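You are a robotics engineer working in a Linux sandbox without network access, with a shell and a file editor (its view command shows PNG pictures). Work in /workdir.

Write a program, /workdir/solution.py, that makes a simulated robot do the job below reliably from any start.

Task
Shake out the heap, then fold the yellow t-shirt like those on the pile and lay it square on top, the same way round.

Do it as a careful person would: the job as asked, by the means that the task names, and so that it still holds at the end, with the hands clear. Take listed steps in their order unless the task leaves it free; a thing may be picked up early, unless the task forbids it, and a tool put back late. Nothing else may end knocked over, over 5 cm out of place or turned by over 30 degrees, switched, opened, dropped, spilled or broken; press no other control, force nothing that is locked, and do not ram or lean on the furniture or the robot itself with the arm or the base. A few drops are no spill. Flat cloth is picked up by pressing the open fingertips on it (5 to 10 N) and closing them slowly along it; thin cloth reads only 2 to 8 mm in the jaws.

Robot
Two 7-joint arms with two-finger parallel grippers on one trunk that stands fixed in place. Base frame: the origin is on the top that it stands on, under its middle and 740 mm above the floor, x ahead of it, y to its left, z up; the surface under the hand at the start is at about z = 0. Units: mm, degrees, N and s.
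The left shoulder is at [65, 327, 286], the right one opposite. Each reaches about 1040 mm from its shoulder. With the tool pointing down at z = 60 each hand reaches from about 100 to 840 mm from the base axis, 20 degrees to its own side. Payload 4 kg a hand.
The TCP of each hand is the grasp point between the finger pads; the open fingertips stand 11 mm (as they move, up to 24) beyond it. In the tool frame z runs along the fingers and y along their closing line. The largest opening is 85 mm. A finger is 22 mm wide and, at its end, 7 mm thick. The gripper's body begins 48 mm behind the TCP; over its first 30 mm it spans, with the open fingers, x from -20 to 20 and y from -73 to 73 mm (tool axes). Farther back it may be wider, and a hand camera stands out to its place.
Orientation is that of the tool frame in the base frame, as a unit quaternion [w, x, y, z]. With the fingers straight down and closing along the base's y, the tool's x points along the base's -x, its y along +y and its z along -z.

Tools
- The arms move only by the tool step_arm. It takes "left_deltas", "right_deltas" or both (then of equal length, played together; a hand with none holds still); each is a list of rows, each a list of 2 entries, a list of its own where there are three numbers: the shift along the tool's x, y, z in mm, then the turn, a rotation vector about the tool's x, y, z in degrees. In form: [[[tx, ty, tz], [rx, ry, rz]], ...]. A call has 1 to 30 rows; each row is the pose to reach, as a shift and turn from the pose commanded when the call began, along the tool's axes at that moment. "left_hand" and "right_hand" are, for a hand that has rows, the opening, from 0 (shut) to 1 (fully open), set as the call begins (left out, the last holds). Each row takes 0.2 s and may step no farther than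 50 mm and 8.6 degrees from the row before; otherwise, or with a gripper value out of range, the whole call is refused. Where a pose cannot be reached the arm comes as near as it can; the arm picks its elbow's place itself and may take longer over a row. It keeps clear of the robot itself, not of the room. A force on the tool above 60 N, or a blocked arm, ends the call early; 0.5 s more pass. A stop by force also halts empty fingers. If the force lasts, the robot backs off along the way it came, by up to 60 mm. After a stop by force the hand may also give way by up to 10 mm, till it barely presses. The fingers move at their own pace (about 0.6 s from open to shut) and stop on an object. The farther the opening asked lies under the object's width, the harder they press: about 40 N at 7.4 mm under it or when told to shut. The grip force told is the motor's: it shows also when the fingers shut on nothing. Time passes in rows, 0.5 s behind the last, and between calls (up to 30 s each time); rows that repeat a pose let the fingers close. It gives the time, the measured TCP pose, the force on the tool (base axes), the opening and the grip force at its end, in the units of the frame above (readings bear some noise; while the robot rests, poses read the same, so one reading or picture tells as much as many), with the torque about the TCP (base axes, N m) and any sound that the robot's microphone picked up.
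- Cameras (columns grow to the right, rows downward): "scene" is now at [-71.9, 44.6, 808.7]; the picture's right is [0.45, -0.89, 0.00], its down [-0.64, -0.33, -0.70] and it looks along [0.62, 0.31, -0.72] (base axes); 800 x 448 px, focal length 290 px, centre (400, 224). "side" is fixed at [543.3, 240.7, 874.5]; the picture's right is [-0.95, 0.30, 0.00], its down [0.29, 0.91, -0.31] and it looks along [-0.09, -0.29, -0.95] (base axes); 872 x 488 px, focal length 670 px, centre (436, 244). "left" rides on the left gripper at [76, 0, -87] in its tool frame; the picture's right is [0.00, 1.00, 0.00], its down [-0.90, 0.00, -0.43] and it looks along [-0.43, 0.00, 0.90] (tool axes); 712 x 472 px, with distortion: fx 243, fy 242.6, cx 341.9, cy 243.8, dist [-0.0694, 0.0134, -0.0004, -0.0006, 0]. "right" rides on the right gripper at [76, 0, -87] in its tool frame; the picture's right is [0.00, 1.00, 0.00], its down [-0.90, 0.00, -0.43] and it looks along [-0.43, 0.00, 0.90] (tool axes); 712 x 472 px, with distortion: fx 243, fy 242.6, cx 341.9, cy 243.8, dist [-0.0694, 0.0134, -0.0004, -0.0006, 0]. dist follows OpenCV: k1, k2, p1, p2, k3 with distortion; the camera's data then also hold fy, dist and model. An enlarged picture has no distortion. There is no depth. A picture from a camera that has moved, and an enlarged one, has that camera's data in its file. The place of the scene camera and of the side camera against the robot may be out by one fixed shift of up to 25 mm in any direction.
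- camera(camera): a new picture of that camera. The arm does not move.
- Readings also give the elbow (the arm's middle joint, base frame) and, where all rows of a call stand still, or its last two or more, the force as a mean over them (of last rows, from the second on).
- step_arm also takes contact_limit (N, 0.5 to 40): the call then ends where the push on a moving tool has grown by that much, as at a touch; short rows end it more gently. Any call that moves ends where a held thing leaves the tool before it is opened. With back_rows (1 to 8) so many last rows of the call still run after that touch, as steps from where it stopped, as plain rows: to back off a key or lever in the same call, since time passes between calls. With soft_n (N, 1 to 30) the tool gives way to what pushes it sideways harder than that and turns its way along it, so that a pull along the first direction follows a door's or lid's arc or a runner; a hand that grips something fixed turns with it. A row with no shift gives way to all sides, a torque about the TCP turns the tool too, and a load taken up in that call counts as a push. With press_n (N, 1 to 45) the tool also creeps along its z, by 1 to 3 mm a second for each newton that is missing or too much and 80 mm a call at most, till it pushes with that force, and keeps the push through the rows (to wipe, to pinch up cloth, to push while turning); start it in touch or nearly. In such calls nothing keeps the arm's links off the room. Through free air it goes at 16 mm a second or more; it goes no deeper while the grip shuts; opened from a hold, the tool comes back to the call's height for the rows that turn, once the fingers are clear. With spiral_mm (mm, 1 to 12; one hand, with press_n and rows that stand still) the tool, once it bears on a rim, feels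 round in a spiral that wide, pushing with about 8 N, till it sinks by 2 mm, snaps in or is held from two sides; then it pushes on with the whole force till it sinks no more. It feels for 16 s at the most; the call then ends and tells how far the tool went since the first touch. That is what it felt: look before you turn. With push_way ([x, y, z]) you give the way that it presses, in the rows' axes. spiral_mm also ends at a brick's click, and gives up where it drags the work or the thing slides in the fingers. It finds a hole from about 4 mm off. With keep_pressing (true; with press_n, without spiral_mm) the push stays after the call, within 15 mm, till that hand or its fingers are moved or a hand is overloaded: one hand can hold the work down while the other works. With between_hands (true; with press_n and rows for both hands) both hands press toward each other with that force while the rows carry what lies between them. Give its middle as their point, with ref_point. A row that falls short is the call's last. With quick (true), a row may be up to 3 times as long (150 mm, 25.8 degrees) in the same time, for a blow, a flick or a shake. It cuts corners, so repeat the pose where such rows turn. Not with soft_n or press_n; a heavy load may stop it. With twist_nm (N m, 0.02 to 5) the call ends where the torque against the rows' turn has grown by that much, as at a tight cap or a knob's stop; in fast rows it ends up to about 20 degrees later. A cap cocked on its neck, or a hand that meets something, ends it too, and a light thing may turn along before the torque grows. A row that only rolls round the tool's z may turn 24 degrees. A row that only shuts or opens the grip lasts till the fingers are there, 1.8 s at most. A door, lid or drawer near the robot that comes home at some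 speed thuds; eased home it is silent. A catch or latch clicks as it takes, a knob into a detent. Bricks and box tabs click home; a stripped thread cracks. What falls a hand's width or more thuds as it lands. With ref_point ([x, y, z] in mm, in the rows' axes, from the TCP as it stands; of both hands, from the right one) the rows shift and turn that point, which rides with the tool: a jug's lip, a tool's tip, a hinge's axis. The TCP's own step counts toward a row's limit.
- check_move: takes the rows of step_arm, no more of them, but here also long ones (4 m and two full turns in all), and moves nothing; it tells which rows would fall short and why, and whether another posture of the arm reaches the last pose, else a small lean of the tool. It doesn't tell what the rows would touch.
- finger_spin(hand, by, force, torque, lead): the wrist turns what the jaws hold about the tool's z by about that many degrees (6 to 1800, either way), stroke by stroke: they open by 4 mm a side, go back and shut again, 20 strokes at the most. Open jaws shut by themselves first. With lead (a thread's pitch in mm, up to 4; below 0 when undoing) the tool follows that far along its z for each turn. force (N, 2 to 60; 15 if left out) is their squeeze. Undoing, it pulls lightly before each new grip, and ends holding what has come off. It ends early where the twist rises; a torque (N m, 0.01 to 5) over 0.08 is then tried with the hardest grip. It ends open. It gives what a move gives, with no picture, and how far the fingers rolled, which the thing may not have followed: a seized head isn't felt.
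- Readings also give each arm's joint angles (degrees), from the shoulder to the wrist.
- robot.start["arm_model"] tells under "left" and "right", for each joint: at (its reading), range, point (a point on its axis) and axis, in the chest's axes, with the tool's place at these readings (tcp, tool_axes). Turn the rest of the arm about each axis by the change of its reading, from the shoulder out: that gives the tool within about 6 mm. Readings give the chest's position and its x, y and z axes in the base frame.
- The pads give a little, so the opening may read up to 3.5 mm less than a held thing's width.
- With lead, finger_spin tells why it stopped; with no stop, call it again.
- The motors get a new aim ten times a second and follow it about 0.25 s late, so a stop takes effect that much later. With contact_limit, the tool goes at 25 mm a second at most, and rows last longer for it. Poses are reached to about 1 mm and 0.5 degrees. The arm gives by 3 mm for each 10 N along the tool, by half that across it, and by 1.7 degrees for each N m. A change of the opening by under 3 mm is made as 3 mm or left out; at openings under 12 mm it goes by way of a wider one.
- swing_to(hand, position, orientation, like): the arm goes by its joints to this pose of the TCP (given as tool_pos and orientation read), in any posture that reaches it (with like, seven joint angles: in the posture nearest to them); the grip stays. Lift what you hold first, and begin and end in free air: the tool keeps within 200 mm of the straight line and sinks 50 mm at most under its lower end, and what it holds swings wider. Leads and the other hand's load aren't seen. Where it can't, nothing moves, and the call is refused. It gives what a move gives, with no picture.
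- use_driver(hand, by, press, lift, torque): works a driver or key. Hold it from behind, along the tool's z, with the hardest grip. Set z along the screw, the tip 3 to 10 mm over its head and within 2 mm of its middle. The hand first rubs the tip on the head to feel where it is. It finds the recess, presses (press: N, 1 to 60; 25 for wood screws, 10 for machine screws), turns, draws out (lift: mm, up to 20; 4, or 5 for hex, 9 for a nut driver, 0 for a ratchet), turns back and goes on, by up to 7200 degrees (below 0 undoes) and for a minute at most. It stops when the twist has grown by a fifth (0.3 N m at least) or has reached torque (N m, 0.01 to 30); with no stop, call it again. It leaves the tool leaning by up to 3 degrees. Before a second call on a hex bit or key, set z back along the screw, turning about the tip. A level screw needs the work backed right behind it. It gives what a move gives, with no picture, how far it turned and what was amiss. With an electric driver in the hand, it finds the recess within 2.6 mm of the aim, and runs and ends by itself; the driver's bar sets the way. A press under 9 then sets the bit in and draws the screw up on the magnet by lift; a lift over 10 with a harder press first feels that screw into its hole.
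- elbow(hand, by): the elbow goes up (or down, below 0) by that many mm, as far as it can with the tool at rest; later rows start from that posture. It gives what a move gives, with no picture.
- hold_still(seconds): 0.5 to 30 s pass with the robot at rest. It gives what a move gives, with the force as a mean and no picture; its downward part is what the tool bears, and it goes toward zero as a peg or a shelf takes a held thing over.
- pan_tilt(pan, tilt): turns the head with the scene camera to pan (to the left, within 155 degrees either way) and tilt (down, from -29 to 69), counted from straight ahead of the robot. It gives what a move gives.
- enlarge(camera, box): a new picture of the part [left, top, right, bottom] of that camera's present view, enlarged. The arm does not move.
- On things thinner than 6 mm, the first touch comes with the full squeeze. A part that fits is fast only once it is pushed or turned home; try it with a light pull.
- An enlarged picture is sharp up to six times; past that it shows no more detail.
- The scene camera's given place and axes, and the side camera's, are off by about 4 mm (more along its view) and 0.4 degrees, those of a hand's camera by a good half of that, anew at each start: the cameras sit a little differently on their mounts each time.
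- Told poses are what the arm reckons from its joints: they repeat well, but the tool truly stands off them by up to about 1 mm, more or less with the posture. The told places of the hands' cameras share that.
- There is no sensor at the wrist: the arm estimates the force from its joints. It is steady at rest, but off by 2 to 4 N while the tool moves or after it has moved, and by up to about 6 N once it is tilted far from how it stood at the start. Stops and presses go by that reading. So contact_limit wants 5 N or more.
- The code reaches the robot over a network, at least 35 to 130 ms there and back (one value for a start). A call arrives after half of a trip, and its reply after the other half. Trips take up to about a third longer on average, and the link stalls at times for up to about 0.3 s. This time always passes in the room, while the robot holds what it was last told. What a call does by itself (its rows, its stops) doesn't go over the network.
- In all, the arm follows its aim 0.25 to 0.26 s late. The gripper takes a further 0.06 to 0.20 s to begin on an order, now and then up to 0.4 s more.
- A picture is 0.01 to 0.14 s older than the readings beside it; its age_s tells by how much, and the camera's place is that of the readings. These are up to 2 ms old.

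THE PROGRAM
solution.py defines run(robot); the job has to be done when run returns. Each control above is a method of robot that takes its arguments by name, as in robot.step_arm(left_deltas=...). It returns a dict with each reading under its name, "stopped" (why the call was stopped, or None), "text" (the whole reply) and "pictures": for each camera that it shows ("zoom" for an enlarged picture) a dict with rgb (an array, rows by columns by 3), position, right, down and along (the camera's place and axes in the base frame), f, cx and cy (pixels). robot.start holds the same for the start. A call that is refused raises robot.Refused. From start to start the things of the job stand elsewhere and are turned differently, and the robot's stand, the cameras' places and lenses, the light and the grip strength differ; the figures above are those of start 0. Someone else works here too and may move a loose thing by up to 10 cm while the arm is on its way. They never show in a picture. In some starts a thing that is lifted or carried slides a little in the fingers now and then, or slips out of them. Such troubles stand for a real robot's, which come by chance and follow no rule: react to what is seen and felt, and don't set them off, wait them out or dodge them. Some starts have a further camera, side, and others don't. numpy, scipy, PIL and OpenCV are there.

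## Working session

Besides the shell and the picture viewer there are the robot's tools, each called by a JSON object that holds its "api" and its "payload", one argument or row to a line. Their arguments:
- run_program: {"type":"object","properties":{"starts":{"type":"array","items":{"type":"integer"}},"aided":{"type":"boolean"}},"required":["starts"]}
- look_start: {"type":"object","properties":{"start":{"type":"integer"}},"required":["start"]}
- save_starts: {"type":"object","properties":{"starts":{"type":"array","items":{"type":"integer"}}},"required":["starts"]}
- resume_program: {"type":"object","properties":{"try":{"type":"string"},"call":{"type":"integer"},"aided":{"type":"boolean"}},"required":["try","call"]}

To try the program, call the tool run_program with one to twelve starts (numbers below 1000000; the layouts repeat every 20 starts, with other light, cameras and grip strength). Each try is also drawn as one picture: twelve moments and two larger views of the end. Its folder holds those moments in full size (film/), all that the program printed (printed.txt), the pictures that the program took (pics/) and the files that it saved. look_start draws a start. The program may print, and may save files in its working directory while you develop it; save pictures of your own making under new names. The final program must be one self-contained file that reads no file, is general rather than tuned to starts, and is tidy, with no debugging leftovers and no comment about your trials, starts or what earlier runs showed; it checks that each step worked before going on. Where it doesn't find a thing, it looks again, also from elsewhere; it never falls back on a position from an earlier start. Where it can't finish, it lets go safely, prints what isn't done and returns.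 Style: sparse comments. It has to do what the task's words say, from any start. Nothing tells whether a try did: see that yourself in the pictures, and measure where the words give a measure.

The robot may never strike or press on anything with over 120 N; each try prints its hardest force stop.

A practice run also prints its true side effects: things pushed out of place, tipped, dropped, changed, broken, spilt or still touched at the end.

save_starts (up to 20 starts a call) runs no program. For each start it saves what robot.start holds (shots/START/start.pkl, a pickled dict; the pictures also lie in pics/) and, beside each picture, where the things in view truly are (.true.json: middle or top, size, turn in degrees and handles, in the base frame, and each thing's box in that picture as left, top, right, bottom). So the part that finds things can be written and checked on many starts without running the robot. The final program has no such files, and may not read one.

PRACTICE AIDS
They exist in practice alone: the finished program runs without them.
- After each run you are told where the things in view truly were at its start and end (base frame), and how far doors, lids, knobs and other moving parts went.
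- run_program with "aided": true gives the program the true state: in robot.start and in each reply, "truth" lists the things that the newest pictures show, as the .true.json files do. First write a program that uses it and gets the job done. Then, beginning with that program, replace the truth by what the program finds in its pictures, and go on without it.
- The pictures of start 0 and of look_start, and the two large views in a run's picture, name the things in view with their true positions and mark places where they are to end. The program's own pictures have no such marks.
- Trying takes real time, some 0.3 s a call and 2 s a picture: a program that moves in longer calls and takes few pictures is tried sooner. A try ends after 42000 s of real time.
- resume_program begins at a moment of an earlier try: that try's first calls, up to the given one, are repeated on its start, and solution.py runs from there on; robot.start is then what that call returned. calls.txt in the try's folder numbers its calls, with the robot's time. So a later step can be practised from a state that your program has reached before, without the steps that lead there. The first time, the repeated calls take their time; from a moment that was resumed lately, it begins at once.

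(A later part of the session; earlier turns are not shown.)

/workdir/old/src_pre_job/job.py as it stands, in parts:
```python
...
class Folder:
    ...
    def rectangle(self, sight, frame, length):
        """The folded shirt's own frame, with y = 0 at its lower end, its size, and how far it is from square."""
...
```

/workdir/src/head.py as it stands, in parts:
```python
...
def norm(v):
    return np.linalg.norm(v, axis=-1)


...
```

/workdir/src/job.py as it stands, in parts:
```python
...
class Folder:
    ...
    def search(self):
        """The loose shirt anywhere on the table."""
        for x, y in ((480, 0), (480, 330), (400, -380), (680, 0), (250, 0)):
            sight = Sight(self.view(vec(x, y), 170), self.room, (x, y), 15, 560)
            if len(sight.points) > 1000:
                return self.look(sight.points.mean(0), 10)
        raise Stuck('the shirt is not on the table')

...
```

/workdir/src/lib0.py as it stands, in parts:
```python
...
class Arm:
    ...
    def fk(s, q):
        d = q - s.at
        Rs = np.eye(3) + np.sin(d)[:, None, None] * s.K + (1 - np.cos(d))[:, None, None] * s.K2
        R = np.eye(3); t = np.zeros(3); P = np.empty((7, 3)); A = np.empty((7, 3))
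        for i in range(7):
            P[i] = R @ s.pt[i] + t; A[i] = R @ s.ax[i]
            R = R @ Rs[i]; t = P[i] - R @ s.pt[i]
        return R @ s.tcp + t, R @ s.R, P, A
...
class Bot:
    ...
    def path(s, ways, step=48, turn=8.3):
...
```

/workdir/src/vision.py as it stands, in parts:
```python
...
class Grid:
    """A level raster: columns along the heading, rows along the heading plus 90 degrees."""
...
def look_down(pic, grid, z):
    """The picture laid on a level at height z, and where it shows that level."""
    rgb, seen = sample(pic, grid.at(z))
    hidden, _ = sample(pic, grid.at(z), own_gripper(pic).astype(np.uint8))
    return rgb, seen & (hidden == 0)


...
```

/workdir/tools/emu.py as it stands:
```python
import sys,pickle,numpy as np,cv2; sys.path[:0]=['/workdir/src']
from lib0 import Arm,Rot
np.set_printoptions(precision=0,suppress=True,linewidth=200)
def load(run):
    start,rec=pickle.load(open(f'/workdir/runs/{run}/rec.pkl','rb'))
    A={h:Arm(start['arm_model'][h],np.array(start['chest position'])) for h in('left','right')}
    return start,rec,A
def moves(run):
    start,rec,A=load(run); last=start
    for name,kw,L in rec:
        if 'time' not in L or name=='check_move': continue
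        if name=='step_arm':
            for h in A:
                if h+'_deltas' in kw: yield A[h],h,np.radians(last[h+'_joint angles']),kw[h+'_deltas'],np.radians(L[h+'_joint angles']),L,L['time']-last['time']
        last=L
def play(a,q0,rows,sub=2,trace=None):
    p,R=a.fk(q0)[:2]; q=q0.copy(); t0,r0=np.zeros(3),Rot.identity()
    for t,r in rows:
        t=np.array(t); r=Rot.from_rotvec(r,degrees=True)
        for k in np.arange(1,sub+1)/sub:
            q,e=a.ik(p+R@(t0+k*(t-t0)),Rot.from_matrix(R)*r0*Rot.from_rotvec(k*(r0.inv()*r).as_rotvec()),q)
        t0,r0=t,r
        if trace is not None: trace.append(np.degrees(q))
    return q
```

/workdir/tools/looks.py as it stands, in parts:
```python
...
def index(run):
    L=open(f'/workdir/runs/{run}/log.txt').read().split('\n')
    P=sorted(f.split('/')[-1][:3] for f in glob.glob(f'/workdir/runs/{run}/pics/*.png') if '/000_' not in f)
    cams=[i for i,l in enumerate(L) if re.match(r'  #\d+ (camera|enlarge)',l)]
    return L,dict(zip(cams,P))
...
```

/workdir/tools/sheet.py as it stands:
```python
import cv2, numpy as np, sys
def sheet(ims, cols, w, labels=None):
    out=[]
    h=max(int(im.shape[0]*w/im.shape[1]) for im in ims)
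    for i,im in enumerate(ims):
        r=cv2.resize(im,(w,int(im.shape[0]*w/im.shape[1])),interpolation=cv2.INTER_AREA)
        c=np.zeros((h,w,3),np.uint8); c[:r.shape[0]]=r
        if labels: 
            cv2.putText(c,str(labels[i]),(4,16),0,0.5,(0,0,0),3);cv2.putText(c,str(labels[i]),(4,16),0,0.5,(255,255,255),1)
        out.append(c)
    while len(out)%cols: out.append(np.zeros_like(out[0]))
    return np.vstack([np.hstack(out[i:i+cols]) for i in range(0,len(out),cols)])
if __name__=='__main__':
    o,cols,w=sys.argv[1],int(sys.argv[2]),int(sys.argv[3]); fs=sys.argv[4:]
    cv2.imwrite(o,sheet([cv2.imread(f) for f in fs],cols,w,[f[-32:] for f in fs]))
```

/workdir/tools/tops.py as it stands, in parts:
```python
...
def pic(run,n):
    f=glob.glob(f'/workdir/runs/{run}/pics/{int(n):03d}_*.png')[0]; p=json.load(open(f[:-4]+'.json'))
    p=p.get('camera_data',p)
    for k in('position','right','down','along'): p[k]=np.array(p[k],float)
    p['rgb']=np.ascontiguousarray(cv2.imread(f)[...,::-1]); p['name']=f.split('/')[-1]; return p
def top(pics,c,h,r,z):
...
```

```bash
cd /workdir && cat > tools/coll.py <<'E'
import sys,re; sys.path[:0]=['/workdir/tools']
from emu import *
def parts(a,q):
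    p,R,P,_=a.fk(q); z=R[:,2]; L=lambda A,B,n=12:A+(B-A)*np.linspace(0,1,n)[:,None]
    return dict(upper=L(P[1],P[3]),fore=L(P[3],P[5]),wrist=L(P[5],p-z*150),body=L(p-z*150,p-z*50),cam=L(p+R@[76,0,-87],p+R@[60,0,-140],4),jaw=L(p+R@[0,-55,-50],p+R@[0,55,-50],5))
def gaps(A,q):
    a,b=parts(A['left'],q['left']),parts(A['right'],q['right'])
    return {(i,j):np.linalg.norm(a[i][:,None]-b[j],axis=2).min() for i in a for j in b}
if __name__=='__main__':
    free={}; hit=[]
    for run in ('015_start140','015_start141','015_start142'):
        start,rec,A=load(run)
        for name,kw,L in rec:
            if 'time' in L and name!='check_move': last=L
            if name!='check_move': continue
            tr={h:[] for h in A}
            for h in A: play(A[h],np.radians(last[h+'_joint angles']),kw[h+'_deltas'],trace=tr[h])
            m=re.search(r'short: row (\d+)[^(]*\(row (\d+): (.*?); short by ([\d.]+)',L['text']); n=int(m[1])-1 if m else len(tr['left'])
            big=max(np.abs(np.diff(tr[h],axis=0)).max() for h in A)
            G=[gaps(A,{h:np.radians(tr[h][i]) for h in A}) for i in range(len(tr['left']))]
            if big>14: continue
            for g in G[:n]:
                for k,v in g.items(): free.setdefault(tuple(sorted(k)),[]).append(v)
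            if m and 'other arm' in m[3]: hit.append((m[4],sorted((round(v),k[0]+'-'+k[1]) for k,v in G[int(m[2])-1].items())[:3]))
    print({'-'.join(k):np.sort(v)[:3].round().tolist() for k,v in free.items() if min(v)<150})
    for h in hit: print(h)
    for l,r in (([-13,21,-13,140,7,34,-153],[61,59,0,53,0,69,86]),([28,37,2,28,-11,114,91],[22,24,-21,63,11,98,17]),([76,28,9,28,-5,98,-61],[-3,26,0,30,-4,101,159])):
        print(sorted((round(v),k) for k,v in gaps(A,{'left':np.radians(l),'right':np.radians(r)}).items())[:4])
E
python tools/coll.py
```

```text
{'fore-fore': [33.0, 75.0, 93.0], 'fore-wrist': [33.0, 33.0, 75.0], 'cam-fore': [148.0, 155.0, 159.0], 'wrist-wrist': [33.0, 93.0, 95.0], 'body-wrist': [99.0, 102.0, 103.0], 'cam-wrist': [59.0, 63.0, 63.0], 'jaw-wrist': [102.0, 103.0, 106.0], 'body-body': [90.0, 103.0, 105.0], 'body-cam': [41.0, 49.0, 56.0], 'body-jaw': [40.0, 58.0, 64.0], 'cam-cam': [5.0, 9.0, 11.0], 'cam-jaw': [33.0, 38.0, 43.0], 'jaw-jaw': [31.0, 34.0, 38.0]}
('4.0', [(42, 'jaw-cam'), (74, 'body-cam'), (76, 'wrist-cam')])
('15.0', [(27, 'cam-cam'), (34, 'body-cam'), (34, 'cam-body')])
('16.0', [(31, 'body-cam'), (32, 'cam-wrist'), (33, 'cam-body')])
('8.0', [(51, 'cam-jaw'), (63, 'cam-body'), (63, 'cam-wrist')])
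('15.0', [(51, 'jaw-jaw'), (85, 'fore-fore'), (85, 'fore-wrist')])
('13.0', [(70, 'cam-jaw'), (71, 'cam-cam'), (79, 'wrist-cam')])
('11.0', [(40, 'jaw-jaw'), (45, 'cam-cam'), (67, 'body-jaw')])
('12.0', [(19, 'jaw-jaw'), (67, 'body-jaw'), (73, 'fore-fore')])
('8.0', [(67, 'jaw-jaw'), (72, 'fore-fore'), (72, 'fore-wrist')])
('45.0', [(5, 'body-cam'), (19, 'fore-fore'), (19, 'fore-wrist')])
('45.0', [(35, 'cam-jaw'), (42, 'wrist-fore'), (43, 'cam-body')])
[(80, ('body', 'cam')), (86, ('wrist', 'cam')), (89, ('jaw', 'cam')), (119, ('fore', 'fore'))]
[(26, ('cam', 'cam')), (69, ('cam', 'wrist')), (70, ('cam', 'body')), (73, ('body', 'cam'))]
[(78, ('jaw', 'upper')), (92, ('jaw', 'fore')), (127, ('body', 'upper')), (141, ('cam', 'fore'))]
```

```bash
cd /workdir && rm -f v/a.png && python - <<'E'
import sys; sys.path[:0]=['/workdir','/workdir/tools']
from tops import *
ims=[];lab=[]
for run,ns,c in (('014_start129',['070'],(290,190)),('014_start132',['148','149'],(340,-50)),('014_start132',['186'],(350,-60)),('014_start120',['113','114'],(560,70)),('014_start132',['128'],(480,-80)),('014_start124',['177'],(520,-60)),('014_start120',['092'],(380,140)),('014_start137',['092','093'],(430,-96))):
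    ims.append(top([pic(run,n) for n in ns],c,240 if len(ims)<7 else 300,1.15 if len(ims)<7 else 300/240*1.15,4)); lab.append(run[9:]+ns[0])
cv2.imwrite('v/a.png',sheet(ims,4,ims[0].shape[1],lab))
E
for s in 132; do grep -v camera runs/014_start$s/log.txt | awk '{ if ($1 ~ /^#/) {n=substr($1,2)+0}; if (n>=121 && n<=131) print }' | sed 's/ NOTE.*//; s/\. / /g; s/\.\]/]/g; s/  */ /g; s/ q\[[^]]*\]//g' | cut -c1-230; done
```

```text
 #121 t=225.8 take_pair/pinch 6 L[163 104 30] F[ 0 -2 0] w44.4 R[ 365 -317 30] F[ 0 -0 1] w44.0 
 #122 t=226.8 take_pair/pinch 2 L[163 105 25] F[-2 -1 1] w44.4 R[ 364 -318 26] F[1 0 3] w44.0 
 #123 t=228.9 take_pair/pinch 3 L[163 105 27] F[ 0 -0 5] w4.1 R[ 364 -318 28] F[ 0 0 11] w8.0 
 #124 t=229.7 take_pair/pinch 1 L[163 106 32] F[-2 -2 1] w4.1 R[ 362 -319 34] F[ 1 1 -1] w7.6 
 #125 t=234.1 spread/carry 13 L[630 298 431] F[-1 -1 -1] w3.6 R[ 442 -105 430] F[1 0 0] w7.1 
 #126 t=236.9 spread/stretch 3 L[646 337 429] F[-0 -2 0] w3.6 R[ 423 -142 430] F[-0 -0 0] w0.0 STOP stopped in row 3 (left hand): the force on the tool changed by as much as was asked; the commanded pose now lies on the row's line
LOST the cloth slipped out
 #127 t=237.7 work/recover 1 L[646 337 430] F[-1 -1 1] w3.6 
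 #128 t=239.3 work/recover 1 R[ 424 -141 429] F[-0 -1 -0] w0.0 
 #129 t=243.9 shake_out/take_tail 16 L[ 285 -176 638] F[-0 0 -0] w3.6 R[ 319 -480 404] F[ 0 -0 0] w85.3 
 #131 t=248.6 shake_out/take_tail 16 L[653 174 280] F[ 0 -1 0] w3.6 
```

View /workdir/v/a.png

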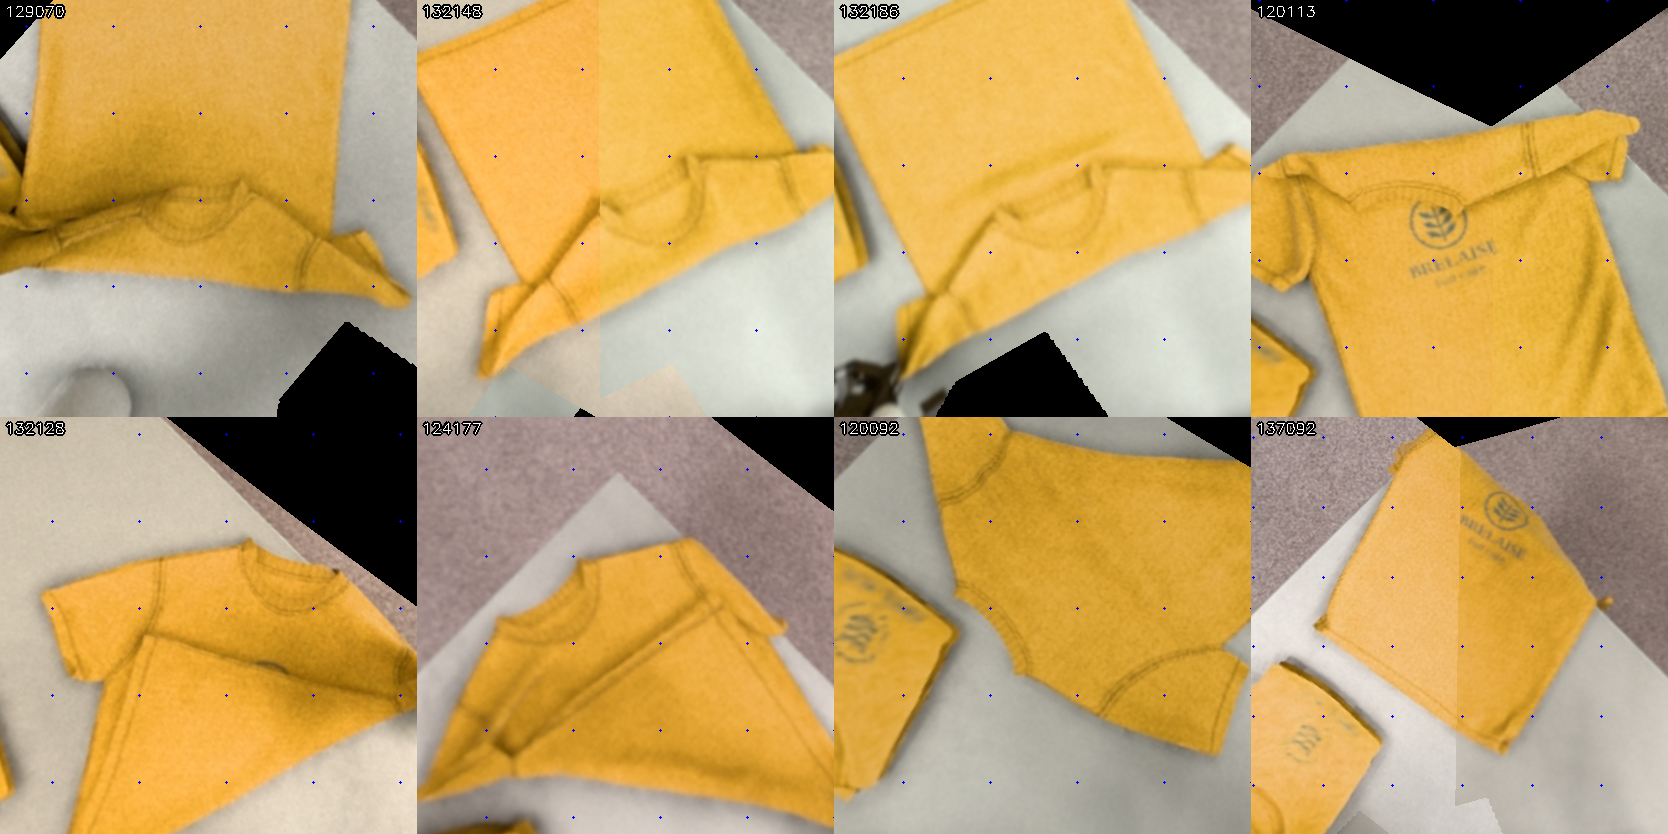

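```bash
cd /workdir && cat src/xh2.py | cut -c1-220; rm -f v/a.png; python - <<'E'
import sys; sys.path[:0]=['/workdir','/workdir/tools']
from tops import *
import glob
def over(run,n,c,hd,z=58):
    p=pic(run,n); g=S.Grid(c,190,.95,hd-90); rgb,seen=S.look_down(p,g,z); im=np.ascontiguousarray((rgb*seen[...,None])[::-1,:,::-1])
    for (w,l),col in(((215,244),(255,0,0)),):
        cv2.rectangle(im,(int(200-w/1.9),int(200-l/1.9)),(int(200+w/1.9),int(200+l/1.9)),col,1)
    return im
print([f.split('/')[-1][:-4] for f in sorted(glob.glob('/workdir/runs/011_start109/pics/*.png'))][-12:])
print([f.split('/')[-1][:-4] for f in sorted(glob.glob('/workdir/runs/009_start0/pics/*.png'))])
ims=[over('014_start120','134',(329,371),149,41),over('014_start120','162',(329,371),149),over('014_start120','175',(329,371),149),over('014_start120','136',(395,45),64,8)]
cv2.imwrite('v/a.png',sheet(ims,4,400))
E
```

```text
def run(robot):
    f = setup(robot); arms = f.arms
    sight = Sight([arms.picture(h) for h in HANDS], f.room, (470, 10), 3); dump(sight)
    F = fit(sight, FROM_EDGE, axes((292, -115), 35))
    lay = Frame(200 * way(45) + 315 * way(-45), way(45), way(135))
    spots = {h: f.stance(h, F(-s * 140, 238), bearing(F.y), 10, lay(19, s * 140)) for h, s in zip(HANDS, (1, -1))}
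    f.pinch(spots, {LEFT: F.x, RIGHT: -F.x})
    f.go(f.pair(F(0, 235), 200, f.span()), f.pair(lay(290, 0), 265, f.span(), lay.y), step=70)
    f.lay(lay, {LEFT: (19, 140), RIGHT: (19, -140)}, 235)
    f.release(slide=-lay.x * 40)
    sight = f.look(lay(120, 0), lay.y, 6)
    G = fit(sight, HALVED, axes(lay.origin, 45))
    P = f.room.pile.frame; z0 = 41; B = -1
    ys = {LEFT: 197, RIGHT: 20}
    turn = wrap(bearing(P.y) - bearing(G.y))
    spots = {h: pose(G(B * 112, y), 0, bearing(G.y)) for h, y in ys.items()}
    f.pinch(spots, {LEFT: -G.y, RIGHT: G.y}, thickness=6)
    span = f.span()
    line = f.line(); here = G(0, 107); there = P(B * 100, -8)
    f.go(f.pair(G(B * 60, 107), 250, span), f.pair(here, 430, span), step=70)
    f.go(*[f.pair(here + (there - here) * k, 430, span, way(bearing(line) + turn * k)) for k in np.linspace(0, 1, 7)[1:]], step=70); snap(f, 'side'); tell(f, 'hang')
    at = lambda x, z: f.pair(P(B * x, -8), z0 + z, span)
    for k, (start, far, low) in enumerate([((100, 385), (-165, 235), (-140, 185)), ((70, 385), (-135, 235), (-120, 185)), ((100, 385), (-185, 215), (-150, 165))]):
        if k: f.go(at(-40, 200), at(20, 330), at(*start), step=70); arms.move(*[{h: arms.at(h) for h in HANDS}] * 2)
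        f.go(at(*start), at(*far), step=40); snap(f, 'side', 'right'); tell(f, f'far {k}')
        last = at(90, 20); last[RIGHT][4:] = -B * P.x * 25
        f.go(at(*low), at(-20, 100), at(60, 36), last, step=35); snap(f, 'scene', 'side', 'left', 'right'); tell(f, f'laid {k}')
    arms.move({h: arms.at(h, z=z0 + 14) for h in HANDS})
    f.release(slide=B * P.x * 35, opening=30)
    arms.move({RIGHT: f.rest(RIGHT)}, step=100)
    for aside in (-110, 110):
        arms.move({LEFT: arms.viewpoint(LEFT, P.origin + aside * way(arms.heading(LEFT, P.origin) + 90), 340)}, step=100, grip={LEFT: 85}); snap(f, 'left')
    snap(f); tell(f, 'end')
['109_left', '111_left', '114_left', '115_right', '125_side', '126_left', '128_side', '129_left', '132_side', '133_left', '137_left', '139_left']
['103_left', '104_right', '119_left', '120_right', '129_side', '132_side', '133_right', '135_scene', '136_side', '137_left', '138_right', '142_side', '143_right', '146_scene', '147_side', '148_left', '149_right', '153_side', '154_right', '157_scene', '158_side', '159_left', '160_right', '167_left', '169_left', '170_scene', '171_side']
```

View /workdir/v/a.png

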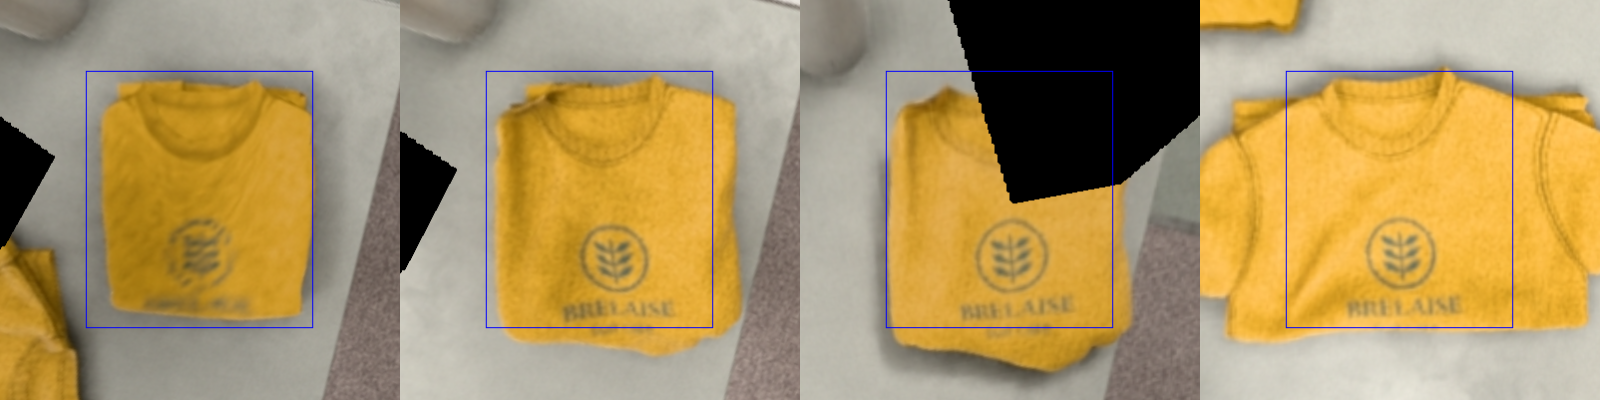

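```bash
cd /workdir && g(){ grep -B$3 -m1 "TRUE PILE \[(\[$2" runs/014_start$1/log.txt | grep -v camera | sed 's/ NOTE.*//; s/STOP.*/STOP/; s/\. / /g; s/\.\]/]/g; s/  */ /g' | cut -c1-200; }; g 124 155 9; g 129 309 9; g 137 236 12; rm -f v/a.png; python - <<'E'
import sys,re; sys.path[:0]=['/workdir','/workdir/tools']
from looks import *
import subprocess
out=[]
for run,key in (('014_start124','155'),('014_start129','309')):
    L,P=index(run); i=next(i for i,l in enumerate(L) if 'TRUE PILE [(['+key in l); print(run,[(P[j],L[j].split()[2]) for j in P if abs(j-i)<14])
E
```

```text
 #156 t=280.0 take_pair/pinch 1 L[329 169 32] F[ 0 -1 -2] w3.5 q[ 30 32 -1 131 2 17 15] R[ 588 -113 31] F[ 0 1 -0] w4.5 q[-127 -85 -86 76 94 -96 -24] 
 #157 t=283.4 spread/carry 12 L[542 119 491] F[-1 -2 1] w3.5 q[ 18 27 -12 38 7 105 88] R[ 392 -214 491] F[ 0 0 -1] w4.5 q[-109 -29 -74 65 146 -118 -96] 
 #158 t=285.8 spread/stretch 5 L[557 148 491] F[-1 -6 -0] w3.5 q[ 15 28 -12 36 7 106 92] R[ 378 -242 490] F[0 5 0] w4.5 q[-107 -27 -71 69 149 -116 -92] STOP
 #159 t=290.6 spread/shake 10 L[554 142 490] F[-1 -5 0] w3.5 q[ 16 28 -13 38 8 105 91] R[ 381 -236 491] F[ 1 3 -0] w4.5 q[-106 -24 -78 67 153 -114 -98] 
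 #161 t=292.5 spread/stretch 4 L[559 153 492] F[-2 -6 0] w3.5 q[ 14 28 -14 37 7 106 93] R[ 375 -248 491] F[2 4 0] w4.5 q[-104 -22 -77 69 155 -113 -97] STOP
span 424
 #162 t=294.1 advance/spread 4 L[747 60 452] F[-1 -4 0] w3.5 q[ 18 42 -12 28 11 78 92] R[ 575 -332 456] F[0 4 0] w4.5 q[-158 -39 -104 40 134 -116 -90] 
 #163 t=298.7 advance/spread 15 L[330 247 30] F[-0 -4 0] w3.5 q[ 11 31 -7 137 16 12 83] R[ 154 -130 33] F[2 2 1] w4.5 q[ -80 -41 -126 138 126 -38 -116] 
 TRUE PILE [([155.0, 145.0], 19.0)]
 #147 t=260.5 take_pair/pinch 1 L[521 82 31] F[ 3 0 -1] w3.5 q[ 41 49 22 90 -24 46 -31] 
 #148 t=263.8 spread/carry 12 L[424 378 478] F[ 3 -0 2] w3.5 q[ 30 10 49 67 -8 106 -73] R[421 41 479] F[-0 -2 -1] w4.3 q[ 36 28 -23 40 13 106 67] 
 #149 t=266.1 spread/stretch 6 L[425 408 478] F[-0 -2 1] w3.5 q[ 25 11 50 66 -9 107 -68] R[422 9 478] F[-0 -1 -0] w4.3 q[ 32 26 -24 44 11 106 70] STOP
 #150 t=270.4 spread/shake 10 L[425 402 478] F[ 1 -2 0] w3.5 q[ 29 12 55 66 -10 107 -67] R[422 16 478] F[ 1 -0 -0] w4.3 q[ 33 26 -24 44 12 105 69] 
 #152 t=272.2 spread/stretch 5 L[426 416 478] F[ 0 -6 0] w3.5 q[ 26 12 55 65 -11 107 -64] R[421 2 478] F[ 0 4 -0] w4.3 q[ 31 25 -24 46 11 105 70] STOP
span 398
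 #153 t=273.6 advance/spread 4 L[212 409 442] F[ 2 -3 0] w3.5 q[ 35 -27 28 98 13 106 -95] R[211 11 444] F[ 2 -0 0] w4.3 q[ 43 11 -30 71 6 100 47] 
 #154 t=277.0 advance/spread 14 L[668 407 31] F[-0 -1 1] w3.5 q[ 10 61 39 67 -37 64 -59] R[667 10 33] F[ 0 -0 1] w4.3 q[ 24 71 -18 36 17 75 84] 
 TRUE PILE [([309.0, 531.0], 40.0)]
 #128 t=251.0 spread/carry 10 L[412 16 420] F[ 1 0 -0] w4.6 q[ 31 24 -18 57 7 100 36] R[ 503 -232 419] F[-1 -1 -0] w3.0 q[-17 28 -56 60 24 102 66] 
 #129 t=256.9 spread/stretch 7 L[370 131 419] F[ 2 -3 -1] w4.6 q[ 19 8 -17 77 3 95 48] R[ 544 -346 418] F[-1 3 1] w3.0 q[-26 32 -54 53 27 105 81] STOP
 #130 t=259.6 spread/shake 10 L[376 116 420] F[ 0 1 -1] w4.6 q[ 20 10 -17 75 3 95 46] R[ 538 -329 420] F[-2 1 -0] w3.0 q[-25 31 -55 54 26 104 79] 
 #132 t=261.6 spread/stretch 3 L[369 137 418] F[ 2 -2 -1] w4.6 q[ 18 8 -16 78 2 94 49] R[ 546 -351 418] F[-2 4 -2] w3.0 q[-27 32 -54 53 27 105 82] STOP
span 483
 #133 t=262.9 spread_by_ends/spread 3 L[553 186 384] F[ 1 0 -1] w4.6 q[ 11 29 -12 54 6 97 63] R[ 714 -273 382] F[-1 -0 -2] w3.0 q[ -5 48 -46 27 37 99 82] 
 #134 t=268.2 spread_by_ends/spread 19 L[179 39 37] F[1 0 0] w4.6 q[ 60 32 -10 131 16 18 -0] R[ 341 -402 34] F[-2 0 0] w3.0 q[-40 36 -35 134 55 24 56] 
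 #136 t=269.5 spread/release 1 L[180 42 35] F[ 1 0 -0] w36.5 q[ 61 32 -9 131 17 18 -1] 
 #137 t=270.6 spread/release 3 L[140 27 128] F[ 0 2 -1] w36.5 q[ 62 18 -16 125 8 38 -1] 
 #138 t=272.4 look/view 4 L[386 8 423] F[0 0 0] w85.1 q[41 16 -4 66 1 92 -1] 
 TRUE PILE [([236.0, 158.0], 55.0)]
014_start124 [('195', 'side'), ('200', 'side'), ('204', 'left'), ('205', 'right')]
014_start129 [('182', 'side'), ('186', 'side'), ('191', 'left'), ('192', 'right')]
```

```bash
cd /workdir && ls && wc -l src/*.py && cat build.sh && cat src/head.py src/devlog.py src/vision.py
```

```text
build.sh
exp.sh
old
pics
runs
shots
solution.py
src
start0
tools
v
   38 src/devlog.py
   13 src/e2.py
   96 src/e3.py
   21 src/e4.py
   30 src/expbase.py
   39 src/head.py
  573 src/job.py
   83 src/lib0.py
  185 src/motion.py
  164 src/room.py
  232 src/shirt.py
  147 src/vision.py
   33 src/xh.py
   33 src/xh2.py
   42 src/xk.py
   43 src/xq.py
 1772 total
#!/bin/sh
# dev build by default; "final" strips the #DEV lines
cd /workdir/src
if [ "$1" = final ]; then cat head.py vision.py motion.py room.py shirt.py job.py | grep -v '#DEV' > ../solution.py
else cat head.py devlog.py vision.py motion.py room.py shirt.py job.py > ../solution.py; fi
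import collections
import itertools

import cv2
import numpy as np
from scipy import ndimage as ndi, optimize, stats
from scipy.spatial.transform import Rotation as Rot

UP = np.array([0.0, 0.0, 1.0])


def vec(*parts):
    return np.hstack(parts).astype(float)


def norm(v):
    return np.linalg.norm(v, axis=-1)


def unit(v):
    return np.asarray(v, float) / (norm(v) + 1e-9)


def way(degrees):
    return np.array([np.cos(np.radians(degrees)), np.sin(np.radians(degrees))])


def bearing(v):
    return np.degrees(np.arctan2(v[1], v[0]))


def across(v):
    return np.array([-v[1], v[0]])


def wrap(degrees, span=360.0):
    return (degrees + span / 2) % span - span / 2


import time, pickle, sys, traceback
np.set_printoptions(precision=0, suppress=True, linewidth=200)
LOGFILE = None; SNAP = True
def log(*a):
    global LOGFILE
    LOGFILE = LOGFILE or open('log.txt', 'w')
    print(*a, file=LOGFILE, flush=True)
class Logged:
    def __init__(s, robot):
        s.r = robot; s.start = robot.start; s.Refused = robot.Refused; s.t0 = time.time(); s.n = 0; s.truth = None; s.P_ = None
        s.keep(robot.start)
    def keep(s, r):
        T = [t for t in r.get('truth') or [] if 'own_corners' in t]
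        if T: s.truth = T[0]
        P = [(np.round(t['centre'][:2]).tolist(), t.get('yaw')) for t in r.get('truth') or [] if t['name'].startswith('folded') and t['centre'][2] > 20]
        if P and P != getattr(s, 'P_', None): s.P_ = P; log('   TRUE PILE', P)
        return bool(T)
    def __getattr__(s, name):
        def call(**kw):
            L = getattr(s.r, name)(**kw); s.n += 1
            who = [f.name for f in traceback.extract_stack()[:-1] if f.name[0] not in '<_' and f.name not in ('move', 'picture', 'call', 'run', 'swing', 'go')][-2:]
            if name in ('camera', 'enlarge'):
                if s.keep(L): log(f"  #{s.n} {name} {kw['camera']} truth", np.array(s.truth['own_corners']).astype(int).tolist(), np.array(s.truth['neck']).astype(int).tolist(), s.truth['lies_open'], s.truth['top_z'], 'C', np.array(s.truth['corners']).astype(int).tolist())
                else: log(f"  #{s.n} {name} {kw['camera']}")
            elif name == 'check_move': log(f"  #{s.n} check", {k: v for k, v in L.items() if k != 'pictures'})
            elif 'time' in L:
                ex = [l for l in L['text'].split('\n') if not l.startswith(('left_', 'right_', 'chest', 'head', 'time', 'left joints', 'right joints'))]
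                n = len(kw.get('left_deltas') or kw.get('right_deltas') or [])
                hs = [h for h in ('left', 'right') if h + '_deltas' in kw or kw.get('hand') == h]
                log(f"  #{s.n} t={L['time']} {'/'.join(who)} {name if name != 'step_arm' else n}", *[f"{h[0].upper()}{vec(L[h+'_tool_pos'])} F{vec(L[h+'_ft_force'])} w{L[h+'_grip_width']} q{vec(L[h+'_joint angles'])}" for h in hs], 'STOP ' + str(L['stopped']) if L['stopped'] else '', 'NOTE ' + str(ex) if ex else '')
                if SNAP and name == 'step_arm' and (who[-1] in ('spread', 'shake', 'stack', 'take_tail') and n > 4):
                    for c in ['side' if 'side' in s.start['pictures'] else 'scene'] + (hs[:1] if who[-1] == 'stack' else []): s.camera(camera=c)
            return L
        return call
DUMPS = [0]
def dump(sight):
    im = np.dstack([sight.known * 90 + sight.ink * 160, sight.known * 90 + sight.cloth * 120 - sight.ink * 200, sight.known * 90 + sight.cloth * 160 - sight.ink * 200]).clip(0, 255).astype(np.uint8)
    DUMPS[0] += 1; cv2.imwrite(f'sight{DUMPS[0]:02d}.png', np.ascontiguousarray(im[::-1, ::-1].transpose(1, 0, 2))); log('   sight', DUMPS[0], sight.grid.centre)
# ---------------------------------------------------------------- pictures

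def project(pic, pts):
    d = np.asarray(pts, float) - pic['position']
    z = d @ pic['along']
    x, y = d @ pic['right'] / np.maximum(z, 1), d @ pic['down'] / np.maximum(z, 1)
    ok = z > 10
    if pic.get('dist') is not None:
        k1, k2, p1, p2, k3 = pic['dist']
        r = np.minimum(x * x + y * y, 5)
        ok &= r < 5
        s = 1 + r * (k1 + r * (k2 + r * k3))
        x, y = x * s + 2 * p1 * x * y + p2 * (r + 2 * x * x), y * s + p1 * (r + 2 * y * y) + 2 * p2 * x * y
    u, v = pic['cx'] + pic['f'] * x, pic['cy'] + pic.get('fy', pic['f']) * y
    return np.where(ok, u, -1e4), np.where(ok, v, -1e4)


def sample(pic, pts, image=None):
    """The picture's values at these places, and whether each is in view."""
    image = pic['rgb'] if image is None else image
    u, v = project(pic, pts)
    seen = (u > 1) & (v > 1) & (u < image.shape[1] - 1) & (v < image.shape[0] - 1)
    u, v = (np.clip(c - .5, -9, 9999).astype(np.float32) for c in (u, v))
    return cv2.remap(image, u, v, cv2.INTER_LINEAR, borderMode=cv2.BORDER_REPLICATE), seen


class Grid:
    """A level raster: columns along the heading, rows along the heading plus 90 degrees."""

    def __init__(self, centre, half, res, heading=0.0):
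        self.centre, self.res = np.array(centre[:2], float), res
        self.axes = np.array([way(heading), way(heading + 90)])
        self.n = int(half / res)
        k = np.arange(-self.n, self.n + 1)
        self.xy = self.place(np.stack(np.meshgrid(k, k), -1) + self.n)

    def place(self, cell):
        return self.centre + (np.asarray(cell, float) - self.n) * self.res @ self.axes

    def cell(self, xy):
        return (np.asarray(xy, float)[..., :2] - self.centre) @ self.axes.T / self.res + self.n

    def at(self, z):
        return np.dstack([self.xy, np.broadcast_to(z, self.xy.shape[:2])])

    def fill(self, polygon):
        mask = np.zeros(self.xy.shape[:2], np.uint8)
        return cv2.fillPoly(mask, [np.round(self.cell(polygon) * 8).astype(np.int32)], 1, shift=3) > 0


def disc(radius):
    n = 2 * int(round(radius)) + 1
    return cv2.getStructuringElement(cv2.MORPH_ELLIPSE, (n, n))


def morph(mask, op, radius):
    return cv2.morphologyEx(mask.astype(np.uint8), op, disc(radius)) > 0


def hsv(rgb):
    return np.moveaxis(cv2.cvtColor(rgb.astype(np.float32) / 255, cv2.COLOR_RGB2HSV), -1, 0)


def yellow(rgb):
    hue, saturation, value = hsv(rgb)
    return (hue > 27) & (hue < 64) & (saturation > .4) & (value > .12)


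def on_hand(pic):
    return pic.get('dist') is not None


def own_gripper(pic):
    """Pixels of a hand camera's picture that its gripper covers."""
    rows, cols = pic['rgb'].shape[:2]
    if not on_hand(pic):
        return np.zeros((rows, cols), bool)
    x, y = np.meshgrid((np.arange(cols) - pic['cx']) / pic['f'], (np.arange(rows) - pic['cy']) / pic['f'])
    fingers = (np.abs(x) > .28 - .25 * (y - .1)) & (np.abs(x) < .52 + 1.6 * (y - .1)) & (y > .08)
    return fingers | (y > .55)


def look_down(pic, grid, z):
    """The picture laid on a level at height z, and where it shows that level."""
    rgb, seen = sample(pic, grid.at(z))
    hidden, _ = sample(pic, grid.at(z), own_gripper(pic).astype(np.uint8))
    return rgb, seen & (hidden == 0)


def find_table(pics):
    """The table's outline, as the outward normals of its four edges and their offsets."""
    grid = Grid((250, 0), 900, 4)
    near = norm(grid.xy - (220, 0)) < 220
    votes, slopes = [], []
    for pic in pics:
        rgb, seen = look_down(pic, grid, 0)
        seen &= ~morph(yellow(rgb), cv2.MORPH_DILATE, 4) & (norm(grid.xy - pic['position'][:2]) < 1.6 * pic['position'][2])
        if (near & seen).sum() < 300:
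            continue
        log = np.log(pic['rgb'].astype(np.float32) + 10)
        grey = log.mean(2)
        grain = cv2.medianBlur(np.abs(cv2.GaussianBlur(grey, (0, 0), .7) - cv2.GaussianBlur(grey, (0, 0), 2)), 5)
        tone = np.dstack([cv2.GaussianBlur(log - grey[..., None], (0, 0), 1.2), grey * .1, np.minimum(grain, .02) * 3])
        tone = np.dstack([sample(pic, grid.at(0), tone[..., i].copy())[0] for i in range(5)])
        apart = norm(tone - np.median(tone[near & seen], axis=0))
        votes.append(np.where(seen, np.clip(2 - apart / .03, 0, 1), np.nan))
        if on_hand(pic):
            slopes.append((seen, np.gradient(ndi.gaussian_filter(tone[..., :4], (1, 1, 0)), axis=(1, 0))))
    known = np.isfinite(votes).any(0)
    places, top = grid.xy[known], np.nanmean(np.array(votes)[:, known], 0) - .6

    def outline(heading):
        normals = np.array([way(heading + 90 * k) for k in range(4)])
        reach = places[::3] @ normals.T
        offsets, total = np.full(4, 200.0), 0
        for k in list(range(4)) * 3:
            within = np.delete(reach < offsets, k, 1).all(1)
            gain = np.cumsum(np.bincount(((reach[within, k] + 2000) / 4).astype(int), top[::3][within], 1000))
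            offsets[k], total = (550 + gain[550:].argmax() + 1) * 4 - 2000, gain[550:].max()
        return total, heading, offsets

    def first_edge(heading, offsets, k):
        """The innermost straight step in tone that the hands' pictures share."""
        normals = np.array([way(heading + 90 * i) for i in range(4)])
        reach = grid.xy @ normals.T
        within = np.delete(reach < offsets - 20, k, 2).all(2) & (reach[..., k] > 200)
        steps = []
        for seen, (dx, dy) in slopes:
            line = (reach[within & seen, k] / 3).astype(int)
            slope = (dx * normals[k, 0] + dy * normals[k, 1])[within & seen]
            count = np.bincount(line, minlength=600)
            steps.append(np.where(count > 25, norm(np.stack([np.bincount(line, s, 600) for s in slope.T], 1)) / (count + 1), np.nan))
        shared = np.isfinite(steps).sum(0) > 1
        step = np.zeros(600)
        step[shared] = np.exp(np.nanmean(np.log(np.array(steps)[:, shared] + 1e-4), 0))
        step[int(offsets[k] / 3) + 12:] = 0
        if step.max() < .003:
            return 0, offsets[k]
        first = np.argmax(step > max(.003, .5 * step.max()))
        return step.max(), (first + step[first:first + 6].argmax() + .5) * 3

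    _, heading, offsets = max((outline(a) for a in np.arange(0, 90, 3.0)), key=lambda o: o[0])
    edges = {turn: np.array([first_edge(turn, offsets, k) for k in range(4)]) for turn in heading + np.arange(-3, 3.1, 1)}
    heading = max(edges, key=lambda turn: edges[turn][:, 0].sum())
    return np.array([way(heading + 90 * k) for k in range(4)]), edges[heading][:, 1]
```

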